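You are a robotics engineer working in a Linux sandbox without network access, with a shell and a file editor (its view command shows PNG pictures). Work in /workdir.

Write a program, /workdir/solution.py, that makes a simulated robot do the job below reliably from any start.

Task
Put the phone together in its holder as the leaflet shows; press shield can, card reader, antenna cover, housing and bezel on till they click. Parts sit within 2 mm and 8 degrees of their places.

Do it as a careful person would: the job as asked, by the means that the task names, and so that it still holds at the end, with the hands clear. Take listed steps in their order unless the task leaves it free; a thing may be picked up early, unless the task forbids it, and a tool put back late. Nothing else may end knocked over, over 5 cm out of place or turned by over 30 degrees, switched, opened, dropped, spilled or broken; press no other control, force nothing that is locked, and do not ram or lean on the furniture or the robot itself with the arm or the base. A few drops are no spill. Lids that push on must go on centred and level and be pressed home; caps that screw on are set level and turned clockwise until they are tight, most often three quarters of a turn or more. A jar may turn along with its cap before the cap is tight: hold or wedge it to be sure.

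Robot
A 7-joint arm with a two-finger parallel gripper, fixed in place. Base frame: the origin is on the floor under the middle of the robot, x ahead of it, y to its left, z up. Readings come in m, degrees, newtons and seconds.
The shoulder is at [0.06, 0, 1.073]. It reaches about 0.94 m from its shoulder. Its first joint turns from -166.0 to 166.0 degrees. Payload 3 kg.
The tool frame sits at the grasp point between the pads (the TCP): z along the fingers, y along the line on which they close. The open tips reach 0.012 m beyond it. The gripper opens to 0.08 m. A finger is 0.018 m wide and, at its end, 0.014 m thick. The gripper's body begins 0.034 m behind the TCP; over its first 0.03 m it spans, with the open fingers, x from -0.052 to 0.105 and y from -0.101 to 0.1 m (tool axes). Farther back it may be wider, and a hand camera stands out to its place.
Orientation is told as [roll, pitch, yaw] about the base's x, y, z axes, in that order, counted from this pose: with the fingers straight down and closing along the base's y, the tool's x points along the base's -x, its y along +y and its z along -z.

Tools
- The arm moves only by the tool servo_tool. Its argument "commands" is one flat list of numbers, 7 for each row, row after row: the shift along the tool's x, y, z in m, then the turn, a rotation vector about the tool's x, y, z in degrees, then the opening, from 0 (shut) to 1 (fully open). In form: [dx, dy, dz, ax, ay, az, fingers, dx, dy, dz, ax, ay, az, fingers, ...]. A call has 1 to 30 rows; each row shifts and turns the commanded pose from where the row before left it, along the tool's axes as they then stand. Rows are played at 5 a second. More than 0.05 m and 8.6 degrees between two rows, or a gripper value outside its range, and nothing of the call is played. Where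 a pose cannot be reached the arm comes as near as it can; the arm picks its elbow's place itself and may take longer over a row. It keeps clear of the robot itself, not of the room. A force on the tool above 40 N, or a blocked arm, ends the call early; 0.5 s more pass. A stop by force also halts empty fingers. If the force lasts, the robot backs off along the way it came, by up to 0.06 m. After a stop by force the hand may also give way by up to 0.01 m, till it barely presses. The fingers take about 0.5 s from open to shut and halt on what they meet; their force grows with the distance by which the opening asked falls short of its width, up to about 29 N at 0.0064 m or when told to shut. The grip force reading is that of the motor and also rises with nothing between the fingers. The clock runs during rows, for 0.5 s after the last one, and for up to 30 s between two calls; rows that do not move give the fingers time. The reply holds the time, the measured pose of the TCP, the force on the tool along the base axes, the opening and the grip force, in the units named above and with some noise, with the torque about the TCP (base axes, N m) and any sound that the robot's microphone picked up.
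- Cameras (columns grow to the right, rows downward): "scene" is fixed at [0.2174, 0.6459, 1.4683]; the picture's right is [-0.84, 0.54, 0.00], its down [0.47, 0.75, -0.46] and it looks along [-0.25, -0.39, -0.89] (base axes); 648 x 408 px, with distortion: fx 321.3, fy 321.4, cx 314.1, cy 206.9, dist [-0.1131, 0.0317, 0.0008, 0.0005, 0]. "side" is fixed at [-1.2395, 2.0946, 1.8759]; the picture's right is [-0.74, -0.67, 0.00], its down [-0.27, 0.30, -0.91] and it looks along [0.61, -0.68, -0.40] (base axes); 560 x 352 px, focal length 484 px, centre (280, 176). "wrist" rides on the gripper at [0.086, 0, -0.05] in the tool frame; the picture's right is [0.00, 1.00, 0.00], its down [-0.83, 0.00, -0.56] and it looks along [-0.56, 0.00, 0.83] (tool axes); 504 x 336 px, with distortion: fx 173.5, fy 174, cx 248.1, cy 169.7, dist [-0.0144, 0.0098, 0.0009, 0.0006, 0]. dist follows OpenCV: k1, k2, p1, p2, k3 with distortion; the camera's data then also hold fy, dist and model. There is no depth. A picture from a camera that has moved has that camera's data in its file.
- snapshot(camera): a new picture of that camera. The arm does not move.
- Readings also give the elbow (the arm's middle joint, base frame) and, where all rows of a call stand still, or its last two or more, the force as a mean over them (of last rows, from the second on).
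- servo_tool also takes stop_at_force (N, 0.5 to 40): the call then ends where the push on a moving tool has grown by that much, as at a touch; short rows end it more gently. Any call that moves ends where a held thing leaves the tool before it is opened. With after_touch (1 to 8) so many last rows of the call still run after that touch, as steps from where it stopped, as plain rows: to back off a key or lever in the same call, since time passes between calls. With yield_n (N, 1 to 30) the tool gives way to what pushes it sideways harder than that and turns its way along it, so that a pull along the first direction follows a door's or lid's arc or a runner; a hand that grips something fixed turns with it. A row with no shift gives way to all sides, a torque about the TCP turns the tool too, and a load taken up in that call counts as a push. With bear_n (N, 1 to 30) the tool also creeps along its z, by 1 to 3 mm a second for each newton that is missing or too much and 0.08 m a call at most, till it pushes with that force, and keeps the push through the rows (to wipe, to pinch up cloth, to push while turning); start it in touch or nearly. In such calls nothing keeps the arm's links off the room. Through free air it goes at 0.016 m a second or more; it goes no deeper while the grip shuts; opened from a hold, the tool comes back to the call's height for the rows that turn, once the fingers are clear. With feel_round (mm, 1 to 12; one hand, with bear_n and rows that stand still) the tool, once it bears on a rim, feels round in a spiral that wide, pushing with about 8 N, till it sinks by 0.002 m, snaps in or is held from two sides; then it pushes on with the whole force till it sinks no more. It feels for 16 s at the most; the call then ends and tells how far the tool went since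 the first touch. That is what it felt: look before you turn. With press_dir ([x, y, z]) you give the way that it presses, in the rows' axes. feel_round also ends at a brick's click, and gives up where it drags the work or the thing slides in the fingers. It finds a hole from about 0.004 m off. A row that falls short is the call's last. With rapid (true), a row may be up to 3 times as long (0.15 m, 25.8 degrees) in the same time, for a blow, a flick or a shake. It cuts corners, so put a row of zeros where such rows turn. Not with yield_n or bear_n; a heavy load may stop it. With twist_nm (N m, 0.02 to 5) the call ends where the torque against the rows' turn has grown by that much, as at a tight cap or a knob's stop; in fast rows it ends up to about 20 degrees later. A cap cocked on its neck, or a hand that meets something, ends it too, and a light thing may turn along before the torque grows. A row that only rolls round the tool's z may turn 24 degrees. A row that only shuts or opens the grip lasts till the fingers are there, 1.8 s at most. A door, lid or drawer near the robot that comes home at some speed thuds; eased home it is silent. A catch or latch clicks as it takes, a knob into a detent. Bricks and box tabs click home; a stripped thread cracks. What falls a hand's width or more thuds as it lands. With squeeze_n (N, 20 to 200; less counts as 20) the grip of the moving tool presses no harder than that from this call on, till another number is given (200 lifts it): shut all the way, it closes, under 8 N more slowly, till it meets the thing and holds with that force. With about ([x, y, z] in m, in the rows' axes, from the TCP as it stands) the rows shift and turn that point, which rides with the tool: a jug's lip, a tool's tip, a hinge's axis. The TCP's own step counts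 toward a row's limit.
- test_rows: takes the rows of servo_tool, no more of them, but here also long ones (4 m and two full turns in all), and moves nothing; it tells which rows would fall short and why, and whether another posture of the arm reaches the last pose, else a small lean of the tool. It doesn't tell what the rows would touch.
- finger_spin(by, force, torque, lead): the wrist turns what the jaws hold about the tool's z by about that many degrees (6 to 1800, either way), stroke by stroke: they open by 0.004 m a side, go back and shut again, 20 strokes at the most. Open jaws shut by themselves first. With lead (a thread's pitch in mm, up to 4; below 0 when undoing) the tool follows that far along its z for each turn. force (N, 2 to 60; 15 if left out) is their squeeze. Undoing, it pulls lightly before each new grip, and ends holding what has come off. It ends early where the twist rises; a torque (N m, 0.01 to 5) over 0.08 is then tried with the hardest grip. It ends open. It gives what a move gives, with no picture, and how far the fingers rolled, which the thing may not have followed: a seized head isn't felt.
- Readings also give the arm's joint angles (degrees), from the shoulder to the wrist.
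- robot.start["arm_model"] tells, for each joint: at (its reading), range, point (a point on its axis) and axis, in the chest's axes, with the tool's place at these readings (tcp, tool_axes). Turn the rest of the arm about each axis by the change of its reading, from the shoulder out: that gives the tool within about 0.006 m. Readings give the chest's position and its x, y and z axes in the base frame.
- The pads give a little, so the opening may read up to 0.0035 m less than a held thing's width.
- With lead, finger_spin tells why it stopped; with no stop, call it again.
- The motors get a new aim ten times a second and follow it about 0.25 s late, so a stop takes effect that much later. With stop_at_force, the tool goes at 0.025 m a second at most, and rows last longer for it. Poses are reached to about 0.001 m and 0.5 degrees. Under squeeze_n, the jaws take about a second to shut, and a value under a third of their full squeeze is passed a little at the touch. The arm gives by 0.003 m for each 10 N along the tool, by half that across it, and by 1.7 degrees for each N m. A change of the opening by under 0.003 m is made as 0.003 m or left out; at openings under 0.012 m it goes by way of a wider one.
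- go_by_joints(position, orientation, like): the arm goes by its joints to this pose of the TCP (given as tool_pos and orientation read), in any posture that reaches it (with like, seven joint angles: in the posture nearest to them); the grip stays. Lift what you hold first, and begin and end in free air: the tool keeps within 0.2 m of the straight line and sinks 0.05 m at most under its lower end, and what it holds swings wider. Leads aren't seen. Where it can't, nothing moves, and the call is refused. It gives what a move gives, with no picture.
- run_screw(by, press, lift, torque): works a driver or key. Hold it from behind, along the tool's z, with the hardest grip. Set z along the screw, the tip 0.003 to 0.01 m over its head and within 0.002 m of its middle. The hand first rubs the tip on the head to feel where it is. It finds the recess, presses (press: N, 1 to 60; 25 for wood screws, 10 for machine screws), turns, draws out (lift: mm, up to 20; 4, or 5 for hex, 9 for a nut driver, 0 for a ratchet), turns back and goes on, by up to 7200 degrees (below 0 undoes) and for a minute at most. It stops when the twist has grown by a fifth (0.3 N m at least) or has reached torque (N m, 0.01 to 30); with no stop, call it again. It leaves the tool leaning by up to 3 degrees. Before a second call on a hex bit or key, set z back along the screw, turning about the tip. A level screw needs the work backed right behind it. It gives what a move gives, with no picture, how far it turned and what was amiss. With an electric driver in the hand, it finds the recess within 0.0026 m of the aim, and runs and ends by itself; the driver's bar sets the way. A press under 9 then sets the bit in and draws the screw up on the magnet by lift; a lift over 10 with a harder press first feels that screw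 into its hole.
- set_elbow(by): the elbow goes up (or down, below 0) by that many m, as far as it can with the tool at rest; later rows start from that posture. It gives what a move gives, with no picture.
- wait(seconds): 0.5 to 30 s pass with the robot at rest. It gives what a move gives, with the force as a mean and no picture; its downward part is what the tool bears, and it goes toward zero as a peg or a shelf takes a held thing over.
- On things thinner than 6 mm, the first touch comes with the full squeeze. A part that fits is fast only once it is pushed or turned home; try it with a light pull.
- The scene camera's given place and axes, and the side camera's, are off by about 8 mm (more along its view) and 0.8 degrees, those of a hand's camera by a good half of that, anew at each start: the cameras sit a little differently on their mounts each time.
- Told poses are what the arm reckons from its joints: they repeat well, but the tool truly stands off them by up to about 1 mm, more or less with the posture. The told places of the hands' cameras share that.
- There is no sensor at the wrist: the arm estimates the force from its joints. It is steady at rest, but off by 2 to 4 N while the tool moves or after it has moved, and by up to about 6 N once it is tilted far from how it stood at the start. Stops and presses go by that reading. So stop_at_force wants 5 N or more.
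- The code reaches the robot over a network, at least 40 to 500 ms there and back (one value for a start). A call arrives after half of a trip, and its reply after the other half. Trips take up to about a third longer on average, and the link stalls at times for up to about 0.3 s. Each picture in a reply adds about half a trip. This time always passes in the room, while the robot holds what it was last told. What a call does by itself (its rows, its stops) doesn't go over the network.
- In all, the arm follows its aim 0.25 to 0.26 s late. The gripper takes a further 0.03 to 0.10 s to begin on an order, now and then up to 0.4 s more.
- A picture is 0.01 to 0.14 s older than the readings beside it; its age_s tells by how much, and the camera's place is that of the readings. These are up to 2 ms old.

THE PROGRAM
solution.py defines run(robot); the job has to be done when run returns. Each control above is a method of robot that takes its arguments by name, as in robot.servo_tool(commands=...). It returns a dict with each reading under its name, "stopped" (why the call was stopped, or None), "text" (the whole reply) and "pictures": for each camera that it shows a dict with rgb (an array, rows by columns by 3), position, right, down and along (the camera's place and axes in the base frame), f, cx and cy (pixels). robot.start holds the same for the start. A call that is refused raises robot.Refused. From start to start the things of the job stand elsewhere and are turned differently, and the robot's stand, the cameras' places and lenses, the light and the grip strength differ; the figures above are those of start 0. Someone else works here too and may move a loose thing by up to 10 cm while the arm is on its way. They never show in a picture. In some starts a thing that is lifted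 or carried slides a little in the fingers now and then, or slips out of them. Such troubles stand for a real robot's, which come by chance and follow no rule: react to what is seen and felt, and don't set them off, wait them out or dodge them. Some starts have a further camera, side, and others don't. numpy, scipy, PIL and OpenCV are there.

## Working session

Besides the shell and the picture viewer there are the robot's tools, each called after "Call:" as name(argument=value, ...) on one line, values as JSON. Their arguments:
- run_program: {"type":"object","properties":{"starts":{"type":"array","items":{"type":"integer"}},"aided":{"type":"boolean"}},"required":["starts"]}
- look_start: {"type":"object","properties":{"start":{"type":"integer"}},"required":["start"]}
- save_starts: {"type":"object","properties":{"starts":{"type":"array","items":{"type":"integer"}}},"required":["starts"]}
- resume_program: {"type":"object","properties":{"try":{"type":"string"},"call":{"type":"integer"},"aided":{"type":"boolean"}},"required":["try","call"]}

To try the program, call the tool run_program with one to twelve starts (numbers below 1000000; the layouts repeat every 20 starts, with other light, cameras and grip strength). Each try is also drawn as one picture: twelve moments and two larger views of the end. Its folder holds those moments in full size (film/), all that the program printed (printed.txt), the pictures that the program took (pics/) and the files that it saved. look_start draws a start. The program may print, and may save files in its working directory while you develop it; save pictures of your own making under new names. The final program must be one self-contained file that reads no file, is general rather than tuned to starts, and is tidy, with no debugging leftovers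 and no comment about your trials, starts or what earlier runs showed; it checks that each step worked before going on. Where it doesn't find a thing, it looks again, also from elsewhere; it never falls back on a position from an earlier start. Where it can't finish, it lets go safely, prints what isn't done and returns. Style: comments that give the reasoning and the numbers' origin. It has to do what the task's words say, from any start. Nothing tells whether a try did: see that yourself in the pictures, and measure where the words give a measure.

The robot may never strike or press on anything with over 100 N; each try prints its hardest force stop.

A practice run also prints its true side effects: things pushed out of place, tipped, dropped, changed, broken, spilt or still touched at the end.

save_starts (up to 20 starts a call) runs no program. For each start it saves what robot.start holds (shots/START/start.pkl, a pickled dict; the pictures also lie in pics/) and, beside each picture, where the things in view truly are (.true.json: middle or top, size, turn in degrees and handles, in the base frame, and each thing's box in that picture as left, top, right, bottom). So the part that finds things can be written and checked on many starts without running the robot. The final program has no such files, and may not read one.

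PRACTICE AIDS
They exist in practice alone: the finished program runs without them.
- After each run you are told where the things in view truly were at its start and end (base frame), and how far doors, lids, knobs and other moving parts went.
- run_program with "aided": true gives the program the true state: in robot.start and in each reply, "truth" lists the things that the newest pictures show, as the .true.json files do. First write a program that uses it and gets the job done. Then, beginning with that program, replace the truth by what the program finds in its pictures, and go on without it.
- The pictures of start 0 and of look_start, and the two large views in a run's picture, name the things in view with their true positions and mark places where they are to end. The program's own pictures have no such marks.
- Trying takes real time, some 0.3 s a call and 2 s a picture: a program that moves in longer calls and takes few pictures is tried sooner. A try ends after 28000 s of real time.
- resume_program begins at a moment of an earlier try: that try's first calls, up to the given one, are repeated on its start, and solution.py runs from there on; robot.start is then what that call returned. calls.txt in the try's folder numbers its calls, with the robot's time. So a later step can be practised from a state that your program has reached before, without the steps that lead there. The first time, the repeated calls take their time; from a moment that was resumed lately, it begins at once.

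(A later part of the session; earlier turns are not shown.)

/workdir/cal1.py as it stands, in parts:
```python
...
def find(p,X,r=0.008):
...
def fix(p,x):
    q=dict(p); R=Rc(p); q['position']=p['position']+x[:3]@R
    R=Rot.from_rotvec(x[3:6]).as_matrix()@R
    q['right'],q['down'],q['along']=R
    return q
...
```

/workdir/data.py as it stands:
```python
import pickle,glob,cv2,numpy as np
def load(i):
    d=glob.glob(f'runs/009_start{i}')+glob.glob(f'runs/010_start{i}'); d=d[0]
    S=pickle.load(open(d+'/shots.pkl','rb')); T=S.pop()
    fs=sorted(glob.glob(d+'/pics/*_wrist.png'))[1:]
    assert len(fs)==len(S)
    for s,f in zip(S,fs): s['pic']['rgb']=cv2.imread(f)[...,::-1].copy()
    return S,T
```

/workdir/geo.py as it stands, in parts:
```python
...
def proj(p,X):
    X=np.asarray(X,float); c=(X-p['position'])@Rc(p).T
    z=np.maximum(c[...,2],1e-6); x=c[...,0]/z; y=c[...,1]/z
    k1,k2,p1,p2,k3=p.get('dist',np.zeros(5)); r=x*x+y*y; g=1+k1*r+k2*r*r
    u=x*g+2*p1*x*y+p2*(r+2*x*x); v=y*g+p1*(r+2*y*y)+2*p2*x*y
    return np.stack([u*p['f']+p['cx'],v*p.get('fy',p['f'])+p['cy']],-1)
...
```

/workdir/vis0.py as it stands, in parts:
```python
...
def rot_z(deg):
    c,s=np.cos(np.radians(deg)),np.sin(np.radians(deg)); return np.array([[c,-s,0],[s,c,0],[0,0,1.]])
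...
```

View /workdir/v/a.png

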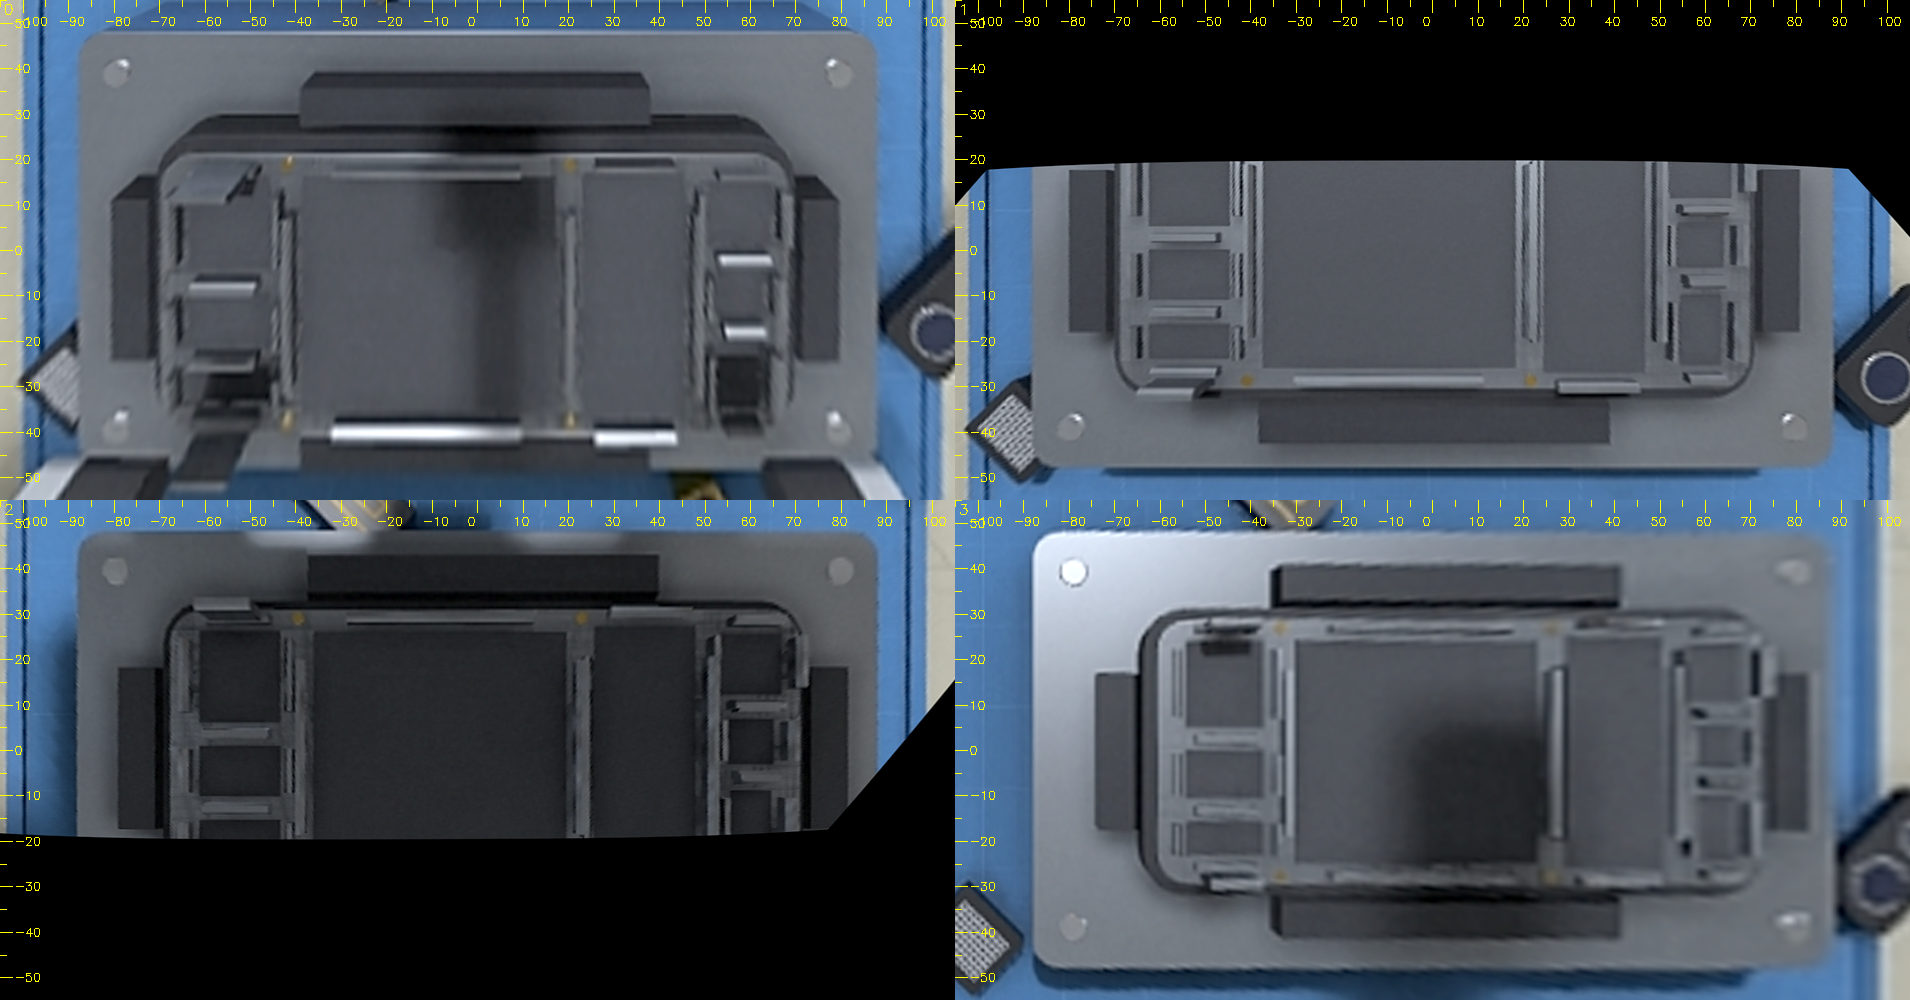

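```bash
cd /workdir; cat > cal4.py <<'E'
from cal1 import *
from data import load
from vis0 import rot_z
np.set_printoptions(suppress=True,linewidth=200,precision=2)
D=np.array([[x,y,0] for x in(-.0256,.0256) for y in (.019,-.037)])
C=pickle.load(open('cal20.pkl','rb'))
for n in range(20):
    S,T=load(n); S=[s for s in S if s['tag']=='cal']
    x=np.r_[C[n],np.zeros(5)]
    def pts(x):
        P=D@rot_z(x[8]).T; P[:,2]+=P[:,:2]@x[9:11]; return P+[x[6],x[7],0.7744]
    def cam(p,x):
        q=fix(p,x); q['f']=p['f']*(1+x[11]); q['fy']=p['fy']*(1+x[11]); q['cx']=p['cx']+x[12]*100; q['cy']=p['cy']+x[13]*100; return q
    obs=[(i,j,find(fix(s['pic'],x),pts(x)[j],0.004)) for i,s in enumerate(S) for j in range(4)]
    obs=[o for o in obs if o[2] is not None and o[2][1]<222]
    res=lambda x:np.concatenate([proj(cam(S[i]['pic'],x),pts(x)[j])-uv for i,j,uv in obs])
    line=f'{n:2d} '
    for free in([],[9,10],[9,10,11],[9,10,11,12,13]):
        w=np.full(14,1e5); w[:9]=0; w[free]=0
        y=least_squares(lambda x:np.r_[res(x),x*w],x,loss='soft_l1',f_scale=0.3,x_scale=[1e-3]*8+[.1]+[1e-3]*5).x
        e=np.hypot(*res(y).reshape(-1,2).T); line+=' | %.2f '%np.median(e)+str(y[free]*1000 if len(free)<5 else '')+(str(y[:3]*1000) if len(free)==2 else '')
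    print(line)
    if n in(4,10):
        y=least_squares(lambda x:np.r_[res(x),x[11:]*1e5],x,loss='soft_l1',f_scale=0.3,x_scale=[1e-3]*8+[.1]+[1e-3]*5).x
        e=res(y).reshape(-1,2)
        for i in range(len(S)): print('   ',i,np.array([q for o,q in zip(obs,e) if o[0]==i]).ravel(),S[i]['rep']['joint angles'][:3])
E
python3 cal4.py
```

```text
 0  | 0.15 [] | 0.14 [-2.15  2.59][-1.66 -1.1  -1.93] | 0.15 [-2.07  2.25  4.78] | 0.15 
 1  | 0.18 [] | 0.17 [-3.44 -0.68][-2.3   2.74  1.22] | 0.17 [-3.89 -0.91  5.67] | 0.15 
 2  | 0.25 [] | 0.24 [3.01 0.44][-1.03 -1.65  1.04] | 0.27 [2.57 0.35 4.35] | 0.28 
 3  | 0.33 [] | 0.30 [0.94 4.41][ 4.89  4.19 -2.67] | 0.29 [0.55 4.6  6.63] | 0.28 
 4  | 0.34 [] | 0.36 [-0.43 -1.17][-3.27 -2.74 -7.18] | 0.33 [-0.94 -2.04  8.63] | 0.32 
    0 [ 0.04 -0.01 -0.07  0.09  0.12  0.33  0.1   0.04] [42.3, 32.2, 9.9]
    1 [ 0.49 -0.36  0.09 -0.54] [44.0, 50.0, 8.6]
    2 [0.13 0.04 0.09 0.16] [60.2, 38.0, -9.3]
    3 [ 0.3  -0.19 -0.05 -0.24] [53.6, 36.6, -10.1]
    4 [-0.16 -0.32 -0.3  -0.34 -0.15 -0.1  -0.23 -0.3 ] [45.6, 37.9, 6.3]
    5 [0.36 0.02 0.25 0.01] [29.2, 41.1, 23.8]
    6 [-1.6   0.57 -1.44  0.44] [36.4, 41.8, 24.5]
    7 [ 0.24  0.11  0.18 -0.05] [18.2, 45.5, 36.4]
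    8 [0.81 0.42 0.93 0.35] [13.2, 34.3, 39.0]
    9 [-0.55 -0.04 -0.46  0.03 -0.65 -0.03 -0.14  0.08] [33.6, 41.9, 23.2]
 5  | 0.14 [] | 0.15 [0.69 0.28][ 0.14  2.26 -0.81] | 0.14 [ 0.33 -0.31  5.29] | 0.12 
 6  | 0.26 [] | 0.26 [-0.39 -1.74][ 1.   -1.41 10.4 ] | 0.25 [-0.37 -1.66 -2.34] | 0.23 
 7  | 0.16 [] | 0.15 [-1.99  4.1 ][-1.35 -0.56 -7.76] | 0.15 [-1.69  4.15 -3.39] | 0.15 
 8  | 0.19 [] | 0.20 [-0.17 -1.21][ 0.57 -3.08  2.39] | 0.21 [-0.02 -1.71  5.32] | 0.18 
 9  | 0.17 [] | 0.18 [-2.24  0.81][4.55 1.51 0.31] | 0.16 [-1.92  1.26 -4.02] | 0.17 
10  | 0.32 [] | 0.28 [-4.13 -1.55][-0.61  5.1  -1.63] | 0.28 [-4.1  -1.53 -0.47] | 0.30 
    0 [-0.03  0.2   0.05  0.07 -0.02  0.13] [34.8, 14.5, 23.2]
    1 [-0.38 -0.3  -0.56 -0.31] [38.1, 31.1, 18.3]
    2 [-0.01 -0.18 -0.25 -0.1   0.05 -0.1  -0.12 -0.25] [57.5, 21.1, 1.3]
    3 [ 0.41  0.04  0.19 -0.17] [48.4, 18.7, 0.7]
    4 [ 0.24  0.28  0.32  0.17 -0.14  0.26 -0.12  0.03] [59.3, 21.3, -0.3]
    5 [ 0.26 -0.15  0.07 -0.11  0.28 -0.02  0.28 -0.23] [42.0, 22.1, 15.2]
    6 [-0.1   0.05  0.27 -0.03] [49.6, 24.3, 17.1]
    7 [ 0.15 -0.2  -0.07 -0.22] [23.7, 25.7, 31.7]
    8 [0.25 0.46 0.1  0.59] [22.6, 15.8, 35.8]
    9 [-0.29  0.08 -0.29 -0.05 -0.36  0.2  -0.38  0.21] [43.6, 23.6, 17.8]
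11  | 0.24 [] | 0.23 [0.57 0.32][-2.33  2.2  -2.7 ] | 0.18 [0.38 0.22 5.79] | 0.20 
12  | 0.22 [] | 0.22 [0.33 1.25][ 5.66 -4.67  2.85] | 0.23 [ 0.29  1.49 -3.38] | 0.20 
13  | 0.28 [] | 0.29 [-1.32  2.22][  1.09  -0.71 -12.91] | 0.27 [-1.49  2.07  7.36] | 0.26 
14  | 0.31 [] | 0.29 [-2.42  0.78][-4.41  1.43 -8.77] | 0.29 [-2.37  0.81 -0.85] | 0.27 
15  | 0.17 [] | 0.15 [ 0.7  -0.73][-1.32 -1.59  4.94] | 0.15 [ 0.7  -0.74  0.22] | 0.15 
16  | 0.19 [] | 0.19 [ 0.66 -1.05][ 0.52 -0.54  1.87] | 0.19 [ 0.59 -1.34  4.21] | 0.19 
17  | 0.28 [] | 0.28 [ 0.73 -1.33][-2.89  0.18  1.36] | 0.22 [-0.06 -2.65 12.76] | 0.20 
18  | 0.23 [] | 0.21 [-0.83 -0.53][ 1.18 -1.06 -2.65] | 0.23 [-0.55 -0.21 -3.76] | 0.19 
19  | 0.18 [] | 0.18 [ 1.45 -0.25][  2.56  -2.79 -10.43] | 0.14 [ 0.88 -1.17 10.12] | 0.13 
```

```bash
cd /workdir && ls && cat base.py geo.py vis0.py cal1.py data.py
```

```text
base.py
cal1.py
cal2.npy
cal2.py
cal20.pkl
cal3.py
cal4.py
cal5.npy
data.py
ex1.py
ex2.py
ex3.py
ex4.py
ex5.py
ex6.py
geo.py
lay.py
o1.py
o2.py
pics
refine.py
runs
sheet.py
shots
solution.py
start0
v
vis0.py
import numpy as np, cv2, pickle, time
from scipy.spatial.transform import Rotation as Rot
DOWN = np.diag([-1.0, 1.0, -1.0])
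def Rrpy(rpy): return Rot.from_euler('xyz', rpy, degrees=True).as_matrix() @ DOWN
def rpy_of(R): return Rot.from_matrix(R @ DOWN).as_euler('xyz', degrees=True)
class Arm:
    def __init__(s, robot):
        s.r = robot; s.take(robot.start); s.g = 1.0; s.shots=[]
    def take(s, rep):
        s.rep = rep; s.p = np.array(rep['tool_pos']); s.R = Rrpy(rep['orientation']); return rep
    def go(s, p, R, g=None, step=0.04, turn=8, hold=1, **kw):
        if g is not None: s.g = g
        p = np.array(p, float)
        rv = Rot.from_matrix(s.R.T @ R).as_rotvec()
        n = int(max(1, np.ceil(np.linalg.norm(p - s.p) / step), np.ceil(np.degrees(np.linalg.norm(rv)) / turn)))
        rows = []; Rc = s.R.copy(); d=(p-s.p)/n
        for i in range(n):
            rows.append(list(Rc.T @ d) + list(np.degrees(rv) / n) + [s.g])
            Rc = Rc @ Rot.from_rotvec(rv / n).as_matrix()
        rows += [[0]*6+[s.g]]*hold
        for i in range(0, len(rows), 30):
            s.take(s.r.servo_tool(commands=[float(x) for r in rows[i:i+30] for x in r], **kw))
        return s.rep
    def snap(s, tag):
        rep = s.r.snapshot(camera='wrist')
        s.shots.append(dict(tag=tag, pic=rep['pictures']['wrist'], p=s.p.copy(), R=s.R.copy(), truth=rep.get('truth'), rep={k:v for k,v in s.rep.items() if k not in('pictures','truth')}))
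        return rep
    def save(s, name='shots.pkl'):
        pickle.dump(s.shots, open(name,'wb'))
import numpy as np, cv2, pickle
def K(p): return np.array([[p['f'],0,p['cx']],[0,p.get('fy',p['f']),p['cy']],[0,0,1.]])
def Rc(p): return np.array([p['right'],p['down'],p['along']],float)
def ray(p,uv):
    n=cv2.undistortPoints(np.array(uv,float).reshape(-1,1,2),K(p),np.array(p.get('dist',np.zeros(5)),float)).reshape(-1,2)
    return np.c_[n,np.ones(len(n))]@Rc(p)
def proj(p,X):
    X=np.asarray(X,float); c=(X-p['position'])@Rc(p).T
    z=np.maximum(c[...,2],1e-6); x=c[...,0]/z; y=c[...,1]/z
    k1,k2,p1,p2,k3=p.get('dist',np.zeros(5)); r=x*x+y*y; g=1+k1*r+k2*r*r
    u=x*g+2*p1*x*y+p2*(r+2*x*x); v=y*g+p1*(r+2*y*y)+2*p2*x*y
    return np.stack([u*p['f']+p['cx'],v*p.get('fy',p['f'])+p['cy']],-1)
def tri(ps,uvs):
    A=np.zeros((3,3));b=np.zeros(3)
    for p,uv in zip(ps,uvs):
        d=ray(p,[uv])[0]; d/=np.linalg.norm(d); M=np.eye(3)-np.outer(d,d); A+=M; b+=M@p['position']
    return np.linalg.solve(A,b)
def ortho(p,o,ex,ey,w,h,res,interp=cv2.INTER_CUBIC):
    xs=np.arange(-w/2,w/2,res)+res/2; ys=-(np.arange(-h/2,h/2,res)+res/2)
    X=np.asarray(o)+xs[None,:,None]*np.asarray(ex)+ys[:,None,None]*np.asarray(ey)
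    uv=proj(p,X).astype(np.float32)
    return cv2.remap(np.ascontiguousarray(p['rgb'][...,::-1]),uv[...,0],uv[...,1],interp)
import numpy as np, cv2
from scipy.spatial.transform import Rotation as Rot
MM=1e-3
def rot_z(deg):
    c,s=np.cos(np.radians(deg)),np.sin(np.radians(deg)); return np.array([[c,-s,0],[s,c,0],[0,0,1.]])
class View:
    def __init__(s,pic,mount=np.zeros(6)):
        s.pic=pic; s.rgb=pic['rgb'].astype(np.float32)
        sm=cv2.GaussianBlur(s.rgb,(0,0),0.6)
        s.gx=cv2.Scharr(sm,-1,1,0)/32; s.gy=cv2.Scharr(sm,-1,0,1)/32
        s.remount(mount)
    def remount(s,m):
        R=np.array([s.pic['right'],s.pic['down'],s.pic['along']],float)
        s.pos=s.pic['position']+m[:3]@R; s.R=Rot.from_rotvec(m[3:]).as_matrix()@R
    def project(s,X):
        p=s.pic; c=(X-s.pos)@s.R.T
        z=np.maximum(c[...,2],1e-4); x=c[...,0]/z; y=c[...,1]/z
        k1,k2,p1,p2,k3=p.get('dist',np.zeros(5)); r=x*x+y*y; g=1+k1*r+k2*r*r
        return np.stack([(x*g+2*p1*x*y+p2*(r+2*x*x))*p['f']+p['cx'],(y*g+p1*(r+2*y*y)+2*p2*x*y)*p.get('fy',p['f'])+p['cy']],-1)
def samp(im,uv):
    q=uv.reshape(-1,uv.shape[-2]*uv.shape[-3],2).astype(np.float32)
    return cv2.remap(im,q,None,cv2.INTER_CUBIC).reshape(uv.shape[:-1]+(-1,))
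def edges(shapes,L=3.0):
    P=[];T=[]; k=(np.arange(4)+.5)/4
    for sh in shapes:
        kind,cx,cy,w,h,z=sh[:6]
        if kind=='o':
            n=8; a=2*np.pi*(np.arange(n)[:,None]+k)/n
            P+=list(np.stack([cx+w/2*np.cos(a),cy+w/2*np.sin(a),z+0*a],-1)); T+=list(np.stack([-np.sin(a),np.cos(a),0*a],-1))
        else:
            m=sh[6] if len(sh)>6 else 0.6
            for (tx,ty),ln,off in(((1,0),w,h),((0,1),h,w),((-1,0),w,h),((0,-1),h,w)):
                ln=ln-2*m
                if ln<2: continue
                n=sh[7][abs(ty)] if len(sh)>7 else max(1,round(ln/L)); u=((np.arange(n)[:,None]+k)/n-.5)*ln
                P+=list(np.stack([cx+tx*u+ty*off/2,cy+ty*u-tx*off/2,z+0*u],-1)); T+=list(np.broadcast_to([tx,ty,0],(n,4,3)))
    return np.array(P)*MM,np.array(T,float)
def place(P,poses):
    poses=np.atleast_2d(poses); a=np.radians(poses[:,3])[:,None,None]; c,s=np.cos(a),np.sin(a)
    return np.stack([c*P[...,0]-s*P[...,1],s*P[...,0]+c*P[...,1],P[...,2]+0*a],-1)+poses[:,None,None,:3]
def contrast(v,E,poses,ref):
    P,T=E; uv=v.project(place(P,poses)); t=v.project(place(P+T*1e-4,ref))-v.project(place(P,ref)); t/=np.linalg.norm(t,axis=-1,keepdims=True)
    g=samp(v.gx,uv)*t[...,1:]-samp(v.gy,uv)*t[...,:1]
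    return np.linalg.norm(g.mean(-2),axis=-1)
def score(vs,E,poses,ref): return sum(np.log1p(contrast(v,E,poses,ref)/4).mean(-1) for v in vs)/len(vs)
def fit(vs,E,pose,step,n=7):
    import itertools
    pose=np.array(pose,float); step=np.array(step,float)
    G=np.array(list(itertools.product(*[(-2,-1,0,1,2) if s else (0,) for s in step])))
    for i in range(n):
        c=pose+G*step; sc=score(vs,E,c,pose); pose=c[sc.argmax()]; step=step*0.5
    return pose,sc.max()
from geo import *
from scipy.optimize import least_squares
from scipy.spatial.transform import Rotation as Rot
def gold(p):
    im=p['rgb'].astype(np.float32)
    y=((im[...,0]+im[...,1])/2-im[...,2])
    return y
def find(p,X,r=0.008):
    uv=proj(p,X); d=(X-p['position'])@p['along']; R=int(r/d*p['f'])+1
    u,v=int(uv[0]),int(uv[1])
    if u<R or v<R or u>503-R or v>335-R: return None
    y=gold(p)[v-R:v+R+1,u-R:u+R+1]; y=y-np.median(y)
    g=cv2.GaussianBlur(y,(0,0),1); j,i=np.unravel_index(g.argmax(),g.shape)
    if g.max()<10: return None
    yy,xx=np.mgrid[:2*R+1,:2*R+1]
    w=np.clip(y-0.25*g.max(),0,None)*(np.hypot(xx-i,yy-j)<0.002/d*p['f']+2)
    return np.array([u-R+(w*xx).sum()/w.sum(),v-R+(w*yy).sum()/w.sum()])
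def fix(p,x):
    q=dict(p); R=Rc(p); q['position']=p['position']+x[:3]@R
    R=Rot.from_rotvec(x[3:6]).as_matrix()@R
    q['right'],q['down'],q['along']=R
    return q
if __name__=='__main__':
    S=pickle.load(open('runs/005_start2/shots.pkl','rb'))[11:]
    S0=pickle.load(open('runs/004_start2/shots.pkl','rb'))[3:]
    k=1.9
    P=[tri([S[0]['pic'],S[4]['pic']],[(360/k,231/k),(658/k,(597-494)/k)]),tri([S[0]['pic'],S[4]['pic']],[(574/k,230/k),(602/k,(811-494)/k)]),
       tri([S[0]['pic'],S[4]['pic']],[(392/k,396/k),(378/k,(597-494)/k)]),tri([S[0]['pic'],S[4]['pic']],[(546/k,396/k),(406/k,(812-494)/k)])]
    print(np.array(P))
    S=S+S0
    obs=[(i,j,find(s['pic'],P[j])) for i,s in enumerate(S) for j in range(4)]
    obs=[o for o in obs if o[2] is not None]
    def res(x):
        return np.concatenate([proj(fix(S[i]['pic'],x),x[6+3*j:9+3*j])-uv for i,j,uv in obs]+[x[:3]/0.01*.3,x[3:6]/0.02*.3])
    r=least_squares(res,np.r_[np.zeros(6),np.ravel(P)],loss='soft_l1',f_scale=0.5,x_scale=1e-3)
    print(r.x[:3]*1000,np.degrees(r.x[3:6])); print(r.x[6:].reshape(4,3).round(5))
    for o,e in zip(obs,res(r.x)[:-6].reshape(-1,2)): print(o[0],o[1],e.round(2),end='; ')
    np.save('cal2.npy',r.x)
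import pickle,glob,cv2,numpy as np
def load(i):
    d=glob.glob(f'runs/009_start{i}')+glob.glob(f'runs/010_start{i}'); d=d[0]
    S=pickle.load(open(d+'/shots.pkl','rb')); T=S.pop()
    fs=sorted(glob.glob(d+'/pics/*_wrist.png'))[1:]
    assert len(fs)==len(S)
    for s,f in zip(S,fs): s['pic']['rgb']=cv2.imread(f)[...,::-1].copy()
    return S,T
```

```bash
cd /workdir && cat ex6.py && cat cal3.py && cat sheet.py && cat refine.py && ls runs
```

```text
def run(robot):
    import json
    A = Arm(robot)
    T={t['name']:t for t in robot.start['truth']}
    def snap(tag):
        for t in A.snap(tag)['truth']: T[t['name']]=t
        del A.shots[-1]['pic']['rgb']
    c=np.mean([t['centre'] for n,t in T.items() if n!='phone leaflet'],0)
    az=np.degrees(np.arctan2(c[1],c[0]))
    if 'phone frame' not in T:
        A.go([c[0]*.9,c[1]*.9,1.0],Rrpy([0,0,az]),hold=1); snap('first')
    f=T['phone frame']; c=np.array(f['centre']); a=np.radians(f['yaw']); ex=np.array([np.cos(a),np.sin(a),0]); ey=np.array([-np.sin(a),np.cos(a),0])
    y0=f['yaw']+90; cur=[0]
    def view(x,y,h,dy,tag,back=0.086):
        R=Rrpy([0,0,y0+dy]); p=c+ex*x+ey*y-R[:,0]*back; p[2]=0.747+h-0.05
        if abs(dy-cur[0])>170: A.go((A.p+p)/2,Rrpy([0,0,y0+(dy+cur[0])/2]),hold=0)
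        cur[0]=dy
        A.go(p,R,hold=2); snap(tag)
    view(0,-0.12,0.28,0,'over')
    view(0,0,0.17,0,'cal',0)
    view(0,-0.01,0.115,0,'cal')
    view(0,0,0.115,-90,'cal',0)
    view(0,-0.01,0.115,-90,'cal')
    for x in(-0.24,-0.12,0,0.12): view(x,-0.07,0.14,-90,'survey')
    view(0,0,0.115,0,'cal',0)
    view(0,0,0.115,90,'cal',0)
    view(0,-0.01,0.115,90,'cal')
    for x in(0.24,0.12,0,-0.12): view(x,0.06,0.14,90,'survey')
    view(0,0,0.115,170,'cal',0)
    view(0,-0.01,0.115,170,'cal')
    view(0,0,0.115,90,'cal',0.04)
    T0=dict(T)
    for n,t in sorted(T0.items(),key=lambda kv:(np.array(kv[1]['centre'])-c)@ex):
        if n in('work tray','phone leaflet','phone frame'): continue
        q=np.array(T[n]['centre'])-c
        view(q@ex,min(q@ey,0.05),0.112,0 if q@ey<0 else 90,'close '+n)
    A.go([A.p[0],A.p[1],0.95],A.R)
    A.shots.append(T0)
    A.save()
from cal1 import *
from data import load
from vis0 import rot_z
np.set_printoptions(suppress=True,linewidth=200,precision=2)
D=np.array([[x,y,0] for x in(-.0256,.0256) for y in (.019,-.037)])
out={}
for n in range(20):
    S,T=load(n); S=[s for s in S if s['tag']=='cal']
    f=T['phone frame']; x=np.r_[np.zeros(6),f['centre'][:2],f['yaw']]
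    pts=lambda x:D@rot_z(x[8]).T+[x[6],x[7],0.7744]
    for it in range(2):
        obs=[(i,j,find(fix(s['pic'],x),pts(x)[j],0.009 if it==0 else 0.004)) for i,s in enumerate(S) for j in range(4)]
        obs=[o for o in obs if o[2] is not None and o[2][1]<222]
        res=lambda x:np.concatenate([proj(fix(S[i]['pic'],x),pts(x)[j])-uv for i,j,uv in obs])
        x=least_squares(res,x,loss='soft_l1',f_scale=0.3,x_scale=[1e-3]*8+[.1]).x
    e=np.hypot(*res(x).reshape(-1,2).T)
    print(n,len(obs),'med %.2f max %.2f'%(np.median(e),e.max()),x[:3]*1000,np.degrees(x[3:6]),(x[6:8]-f['centre'][:2])*1000,round(x[8]-f['yaw'],2))
    out[n]=x
pickle.dump(out,open('cal20.pkl','wb'))
import cv2, numpy as np, sys
def sheet(files, cols, out, scale=1.0, labels=None):
    ims=[cv2.imread(f) if isinstance(f,str) else f for f in files]
    ims=[cv2.resize(i,None,fx=scale,fy=scale,interpolation=cv2.INTER_CUBIC if scale>1 else cv2.INTER_AREA) for i in ims]
    h=max(i.shape[0] for i in ims); w=max(i.shape[1] for i in ims)
    rows=(len(ims)+cols-1)//cols
    S=np.zeros((rows*h,cols*w,3),np.uint8)
    for k,i in enumerate(ims):
        i=i.copy()
        cv2.putText(i,str(labels[k] if labels else k),(3,14),0,0.5,(0,255,255),1)
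        S[k//cols*h:k//cols*h+i.shape[0],k%cols*w:k%cols*w+i.shape[1]]=i
    cv2.imwrite(out,S)
from vis0 import *
import pickle
from scipy.optimize import least_squares, minimize
from cal1 import find,fix,proj
S=pickle.load(open('runs/006_start5/shots.pkl','rb')); T=S.pop()
x=np.load('cal5.npy'); P=x[6:].reshape(4,3)
obs=[(i,j,find(fix(s['pic'],x),P[j],0.004)) for i,s in enumerate(S) for j in range(4) if np.linalg.norm(P[j]-s['pic']['position'])<0.16]
obs=[o for o in obs if o[2] is not None and o[2][1]<225]
x=least_squares(lambda x:np.concatenate([proj(fix(S[i]['pic'],x),x[6+3*j:9+3*j])-uv for i,j,uv in obs]+[(x[8::3]-0.775)*1e5]),x,loss='soft_l1',f_scale=0.5,x_scale=1e-3).x
print(x[:6]*1000)
V=[View(s['pic'],x[:6]) for s in S]
M={'main camera':[('r',0,0,14,14,6.5),('o',0,0,10.2,0,8)],
'small camera':[('r',0,0,11,11,6),('o',0,0,7.8,0,8)],
'earpiece':[('r',0,0,16,10,5.5),('r',0,0,11.6,5.6,5.5)],
'loudspeaker':[('r',0,0,19.6,17.6,5.5),('r',0,0,15,12,5.5)],
'charging port':[('r',0,0,12,18,4),('r',0,-5,9,8,5),('r',0,5,7.2,3.2,4)],
'haptic motor':[('r',0,0,9,18,5.5),('r',0,0,5.2,12,5.5)],
'main board':[('r',0,0,49,21.5,3.5),('r',-10,0,23.4,15.6,6,1.5),('r',-13,0,11.8,11.8,6),('r',-2.6,0,5.8,8.8,6)],
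'pouch battery':[('r',0,0,47.6,51.6,7.5),('r',0,21.3,44.6,6,7.5),('r',0,-15.3,27,7.6,7.5)],
'shield can':[('r',0,0,27,19,4)],
'card reader':[('r',0,0,16,17,4),('r',0,0,11.5,12.6,4)],
'antenna cover':[('r',0,0,47.6,18,4),('r',-10.8,4.2,18.4,1.4,4),('r',10.8,-4.2,18.4,1.4,4),('r',-10.9,-4.2,14,1.4,4),('r',10.9,4.2,14,1.4,4)],
'back housing':[('r',0,0,60,130,14,10),('r',-8.5,52.5,29.5,14.3,14)],
'camera bezel':[('r',0,0,34.6,19.6,6,4),('o',-7.3,0,13,0,6),('o',-7.3,0,10.8,0,6),('o',7.7,0,9.6,0,6),('o',7.7,0,7.6,0,6)]}
for n,sh in M.items():
    t=T[n]; pose=np.array([*t['centre'][:2],0.747,t['yaw']]); E=edges(sh)
    vs=[]
    for v in V:
        uv=v.project(place(E[0],pose)); d=np.linalg.norm(v.pos-pose[:3])
        if uv.min()>3 and uv[...,0].max()<500 and uv[...,1].max()<222 and d<0.19: vs.append((d,v))
    vs=[v for d,v in sorted(vs,key=lambda q:q[0])[:12]]
    sh=[list(s) for s in sh]
    for it in range(2):
        E=edges(sh)
        pose,sc=fit(vs,E,pose,[.0007,.0007,0,1])
        for s in sh:
            if s[0]=='r':
                if len(s)<7: s.append(0.6)
                if len(s)<8: s.append((max(1,round(s[3]/3)),max(1,round(s[4]/3))))
            f=lambda q:-score(vs,edges([[s[0],*q,*s[6:]]]),pose,pose)[0]
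            q0=np.array(s[1:6],float)
            r=minimize(f,q0,method='Nelder-Mead',options=dict(initial_simplex=np.vstack([q0,q0+np.eye(5)*.4]),xatol=.02,fatol=1e-3)); s[1:6]=r.x
    print(n,len(vs),((pose[:2]-t['centre'][:2])*1000).round(1),round(pose[3]-t['yaw'],1),round(sc,2))
    for s in sh: print('    ',s[0],np.round(s[1:6],2))
002_start1
003_start2
004_start2
005_start2
006_start5
007_start5
008_start5
009_start0
009_start1
009_start10
009_start2
009_start3
009_start4
009_start6
009_start7
009_start8
009_start9
010_start11
010_start12
010_start13
010_start14
010_start15
010_start16
010_start17
010_start18
010_start19
010_start5
```

View /workdir/start0/pics/000_scene.png

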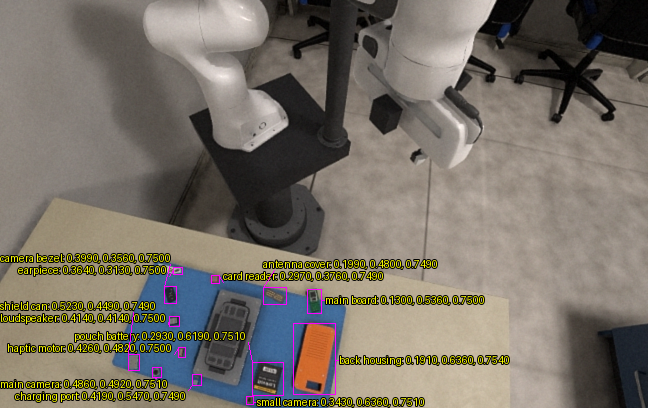

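```bash
cd /workdir && cat lay.py && python3 -c "
from data import *
S,T=load(0)
for k,v in T.items(): print(k,v)
print([s['tag'] for s in S])
print(S[0]['pic'].keys())
" && ls v | head -80
```

```text
from data import *
from sheet import *
ims=[]
for i in range(20):
    S,T=load(i); f=T['phone frame']; c=np.array(f['centre'][:2]); a=np.radians(f['yaw']); R=np.array([[np.cos(a),np.sin(a)],[-np.sin(a),np.cos(a)]])
    im=np.full((380,560,3),255,np.uint8)
    def box(p,w,h,yaw,col,fill=False):
        q=cv2.boxPoints(((0,0),(w*1000,h*1000),yaw))+p*1000; q=np.c_[280+q[:,0],230-q[:,1]]
        (cv2.fillPoly(im,[np.int32(q*16)],col,16,4) if fill else cv2.polylines(im,[np.int32(q*16)],True,col,1,16,4))
    box(np.zeros(2),.46,.24,0,(255,0,0)); box(np.zeros(2),.096,.19,0,(90,90,90),True)
    for n,t in T.items():
        if n in('work tray','phone frame'): continue
        p=R@(np.array(t['centre'][:2])-c); y=t['yaw']-f['yaw']
        box(p,*t['size'][:2],y,(0,0,200),n!='phone leaflet')
        if n=='phone leaflet': continue
        ax=0 if n in('main board','pouch battery','shield can','back housing') else 1
        d=np.array([np.cos(np.radians(y+90*ax)),np.sin(np.radians(y+90*ax))])
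        for s in(-1,1): box(p+s*d*(t['size'][ax]/2+.009),.014,.018,y+90*ax,(0,150,0))
    ims.append(im)
    print(i,len(T),[s['rep']['joint angles'] for s in S if s['tag']=='cal'][2::4])
sheet(ims,4,'v/a.png',0.88)
main camera {'name': 'main camera', 'centre': [0.486, 0.492, 0.751], 'size': [0.014, 0.014, 0.008], 'yaw': 83.0, 'tilt': 0, 'foot_top_z': [0.747, 0.755]}
small camera {'name': 'small camera', 'centre': [0.343, 0.636, 0.751], 'size': [0.011, 0.011, 0.008], 'yaw': 165.0, 'tilt': 0, 'foot_top_z': [0.747, 0.755]}
earpiece {'name': 'earpiece', 'centre': [0.364, 0.313, 0.75], 'size': [0.016, 0.01, 0.006], 'yaw': -15.0, 'tilt': 0, 'foot_top_z': [0.747, 0.753]}
loudspeaker {'name': 'loudspeaker', 'centre': [0.414, 0.414, 0.75], 'size': [0.02, 0.018, 0.006], 'yaw': 158.0, 'tilt': 0, 'foot_top_z': [0.747, 0.752]}
charging port {'name': 'charging port', 'centre': [0.419, 0.547, 0.749], 'size': [0.012, 0.018, 0.005], 'yaw': 136.0, 'tilt': 0, 'foot_top_z': [0.747, 0.752]}
haptic motor {'name': 'haptic motor', 'centre': [0.426, 0.482, 0.75], 'size': [0.009, 0.018, 0.006], 'yaw': -36.0, 'tilt': 0, 'foot_top_z': [0.747, 0.752]}
main board {'name': 'main board', 'centre': [0.13, 0.536, 0.75], 'size': [0.05, 0.022, 0.006], 'yaw': 68.0, 'tilt': 0, 'foot_top_z': [0.747, 0.753]}
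pouch battery {'name': 'pouch battery', 'centre': [0.293, 0.619, 0.751], 'size': [0.048, 0.052, 0.008], 'yaw': -45.0, 'tilt': 0, 'foot_top_z': [0.747, 0.754]}
shield can {'name': 'shield can', 'centre': [0.523, 0.449, 0.749], 'size': [0.027, 0.019, 0.004], 'yaw': -114.0, 'tilt': 0, 'foot_top_z': [0.747, 0.751]}
card reader {'name': 'card reader', 'centre': [0.297, 0.376, 0.749], 'size': [0.016, 0.017, 0.004], 'yaw': -121.0, 'tilt': 0, 'foot_top_z': [0.747, 0.751]}
antenna cover {'name': 'antenna cover', 'centre': [0.199, 0.48, 0.749], 'size': [0.048, 0.018, 0.004], 'yaw': -57.0, 'tilt': 0, 'foot_top_z': [0.747, 0.751]}
back housing {'name': 'back housing', 'centre': [0.191, 0.636, 0.754], 'size': [0.06, 0.13, 0.014], 'yaw': -45.0, 'tilt': 0, 'foot_top_z': [0.747, 0.761]}
camera bezel {'name': 'camera bezel', 'centre': [0.399, 0.356, 0.75], 'size': [0.035, 0.02, 0.006], 'yaw': 84.0, 'tilt': 0, 'foot_top_z': [0.747, 0.753]}
phone frame {'name': 'phone frame', 'centre': [0.322, 0.506, 0.774], 'size': [0.06, 0.13, 0.018], 'yaw': -45.0, 'tilt': 0, 'foot_top_z': [0.765, 0.782]}
work tray {'name': 'work tray', 'centre': [0.322, 0.506, 0.756], 'size': [0.46, 0.24, 0.032], 'yaw': -45.0, 'tilt': 0, 'foot_top_z': [0.74, 0.772]}
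phone leaflet {'name': 'phone leaflet', 'centre': [0.456, 0.746, 0.873], 'size': [0.42, 0.193, 0.265], 'yaw': -38.0, 'tilt': 0, 'foot_top_z': [0.74, 1.005]}
['first', 'over', 'cal', 'cal', 'cal', 'cal', 'survey', 'survey', 'survey', 'survey', 'cal', 'cal', 'cal', 'survey', 'survey', 'survey', 'survey', 'cal', 'cal', 'cal', 'close back housing', 'close main board', 'close pouch battery', 'close small camera', 'close antenna cover', 'close charging port', 'close card reader', 'close haptic motor', 'close main camera', 'close loudspeaker', 'close camera bezel', 'close earpiece', 'close shield can']
dict_keys(['position', 'right', 'down', 'along', 'f', 'cx', 'cy', 'fy', 'dist', 'model', 'age_s', 'rgb'])
a.png
b.png
c.png
```

```bash
cd /workdir && python3 lay.py | head -30
```

```text
0 16 [[70.6, 28.4, -7.6, 122.5, 7.8, 29.3, 102.4], [58.5, 31.6, 12.1, 117.2, -12.1, 32.5, -55.9]]
1 16 [[77.0, 32.7, -5.3, 114.1, 5.3, 33.4, 112.8], [74.8, 37.0, 4.3, 106.0, -4.1, 37.2, -53.5]]
2 16 [[32.4, 21.5, -10.4, 135.2, 9.6, 23.9, 103.7], [22.4, 24.2, 6.7, 130.0, -5.7, 25.8, -56.3]]
3 16 [[35.6, 20.3, -23.0, 139.7, 20.0, 22.8, 85.4], [12.2, 19.7, 6.6, 138.1, -5.4, 22.6, -66.7]]
4 16 [[60.2, 38.0, -9.3, 104.5, 9.6, 38.3, 90.5], [36.4, 41.8, 24.5, 102.5, -24.7, 40.9, -60.7]]
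5 16 [[73.5, 43.3, -10.6, 95.3, 10.7, 42.4, 103.0], [57.1, 47.8, 16.9, 88.3, -17.4, 46.4, -54.3]]
6 16 [[69.3, 45.6, -1.7, 89.8, 2.0, 44.9, 111.6], [64.7, 51.3, 12.8, 80.6, -13.2, 49.4, -53.4]]
7 16 [[72.4, 49.6, -16.8, 85.0, 17.7, 47.9, 94.2], [53.6, 52.5, 16.0, 79.4, -16.1, 50.3, -60.9]]
8 16 [[69.0, 39.5, -18.5, 104.4, 18.8, 38.6, 84.9], [45.1, 39.7, 14.9, 102.9, -14.7, 39.2, -66.9]]
9 16 [[82.0, 39.5, -13.1, 102.9, 13.7, 38.8, 106.1], [70.0, 43.1, 7.5, 94.9, -7.3, 42.1, -54.1]]
10 16 [[57.5, 21.1, 1.3, 135.2, -2.0, 23.9, 105.9], [49.6, 24.3, 17.1, 131.3, -15.7, 26.3, -55.7]]
11 16 [[85.3, 56.7, -43.6, 87.9, 45.5, 54.4, 71.7], [68.9, 46.7, -12.9, 89.4, 13.2, 45.5, -84.4]]
12 16 [[88.9, 26.2, -18.1, 128.1, 17.3, 27.8, 102.2], [77.2, 28.4, 0.3, 121.9, -0.5, 29.8, -57.1]]
13 16 [[60.5, 47.0, -21.0, 91.3, 21.4, 45.6, 75.6], [37.9, 44.4, 13.8, 93.7, -13.7, 43.7, -77.2]]
14 16 [[81.3, 37.3, -16.3, 107.7, 16.4, 37.2, 99.9], [61.2, 40.3, 12.6, 101.1, -12.2, 40.0, -54.7]]
15 16 [[73.4, 24.8, -3.7, 128.5, 4.0, 27.0, 111.1], [74.7, 28.4, 2.8, 122.0, -2.7, 29.5, -55.5]]
16 16 [[68.4, 26.4, -14.7, 126.9, 13.9, 28.3, 87.6], [43.7, 27.7, 16.8, 125.2, -16.0, 29.3, -62.1]]
17 16 [[81.9, 29.0, -22.9, 124.4, 21.9, 30.8, 87.3], [56.0, 28.7, 9.8, 122.1, -9.1, 29.9, -62.5]]
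18 16 [[65.8, 35.8, -0.4, 108.3, 0.1, 35.6, 110.2], [61.0, 40.1, 12.8, 101.5, -12.7, 39.6, -54.3]]
19 16 [[71.3, 21.5, -11.1, 135.3, 10.8, 23.8, 95.7], [49.9, 24.1, 16.9, 131.5, -15.4, 25.9, -56.0]]
```

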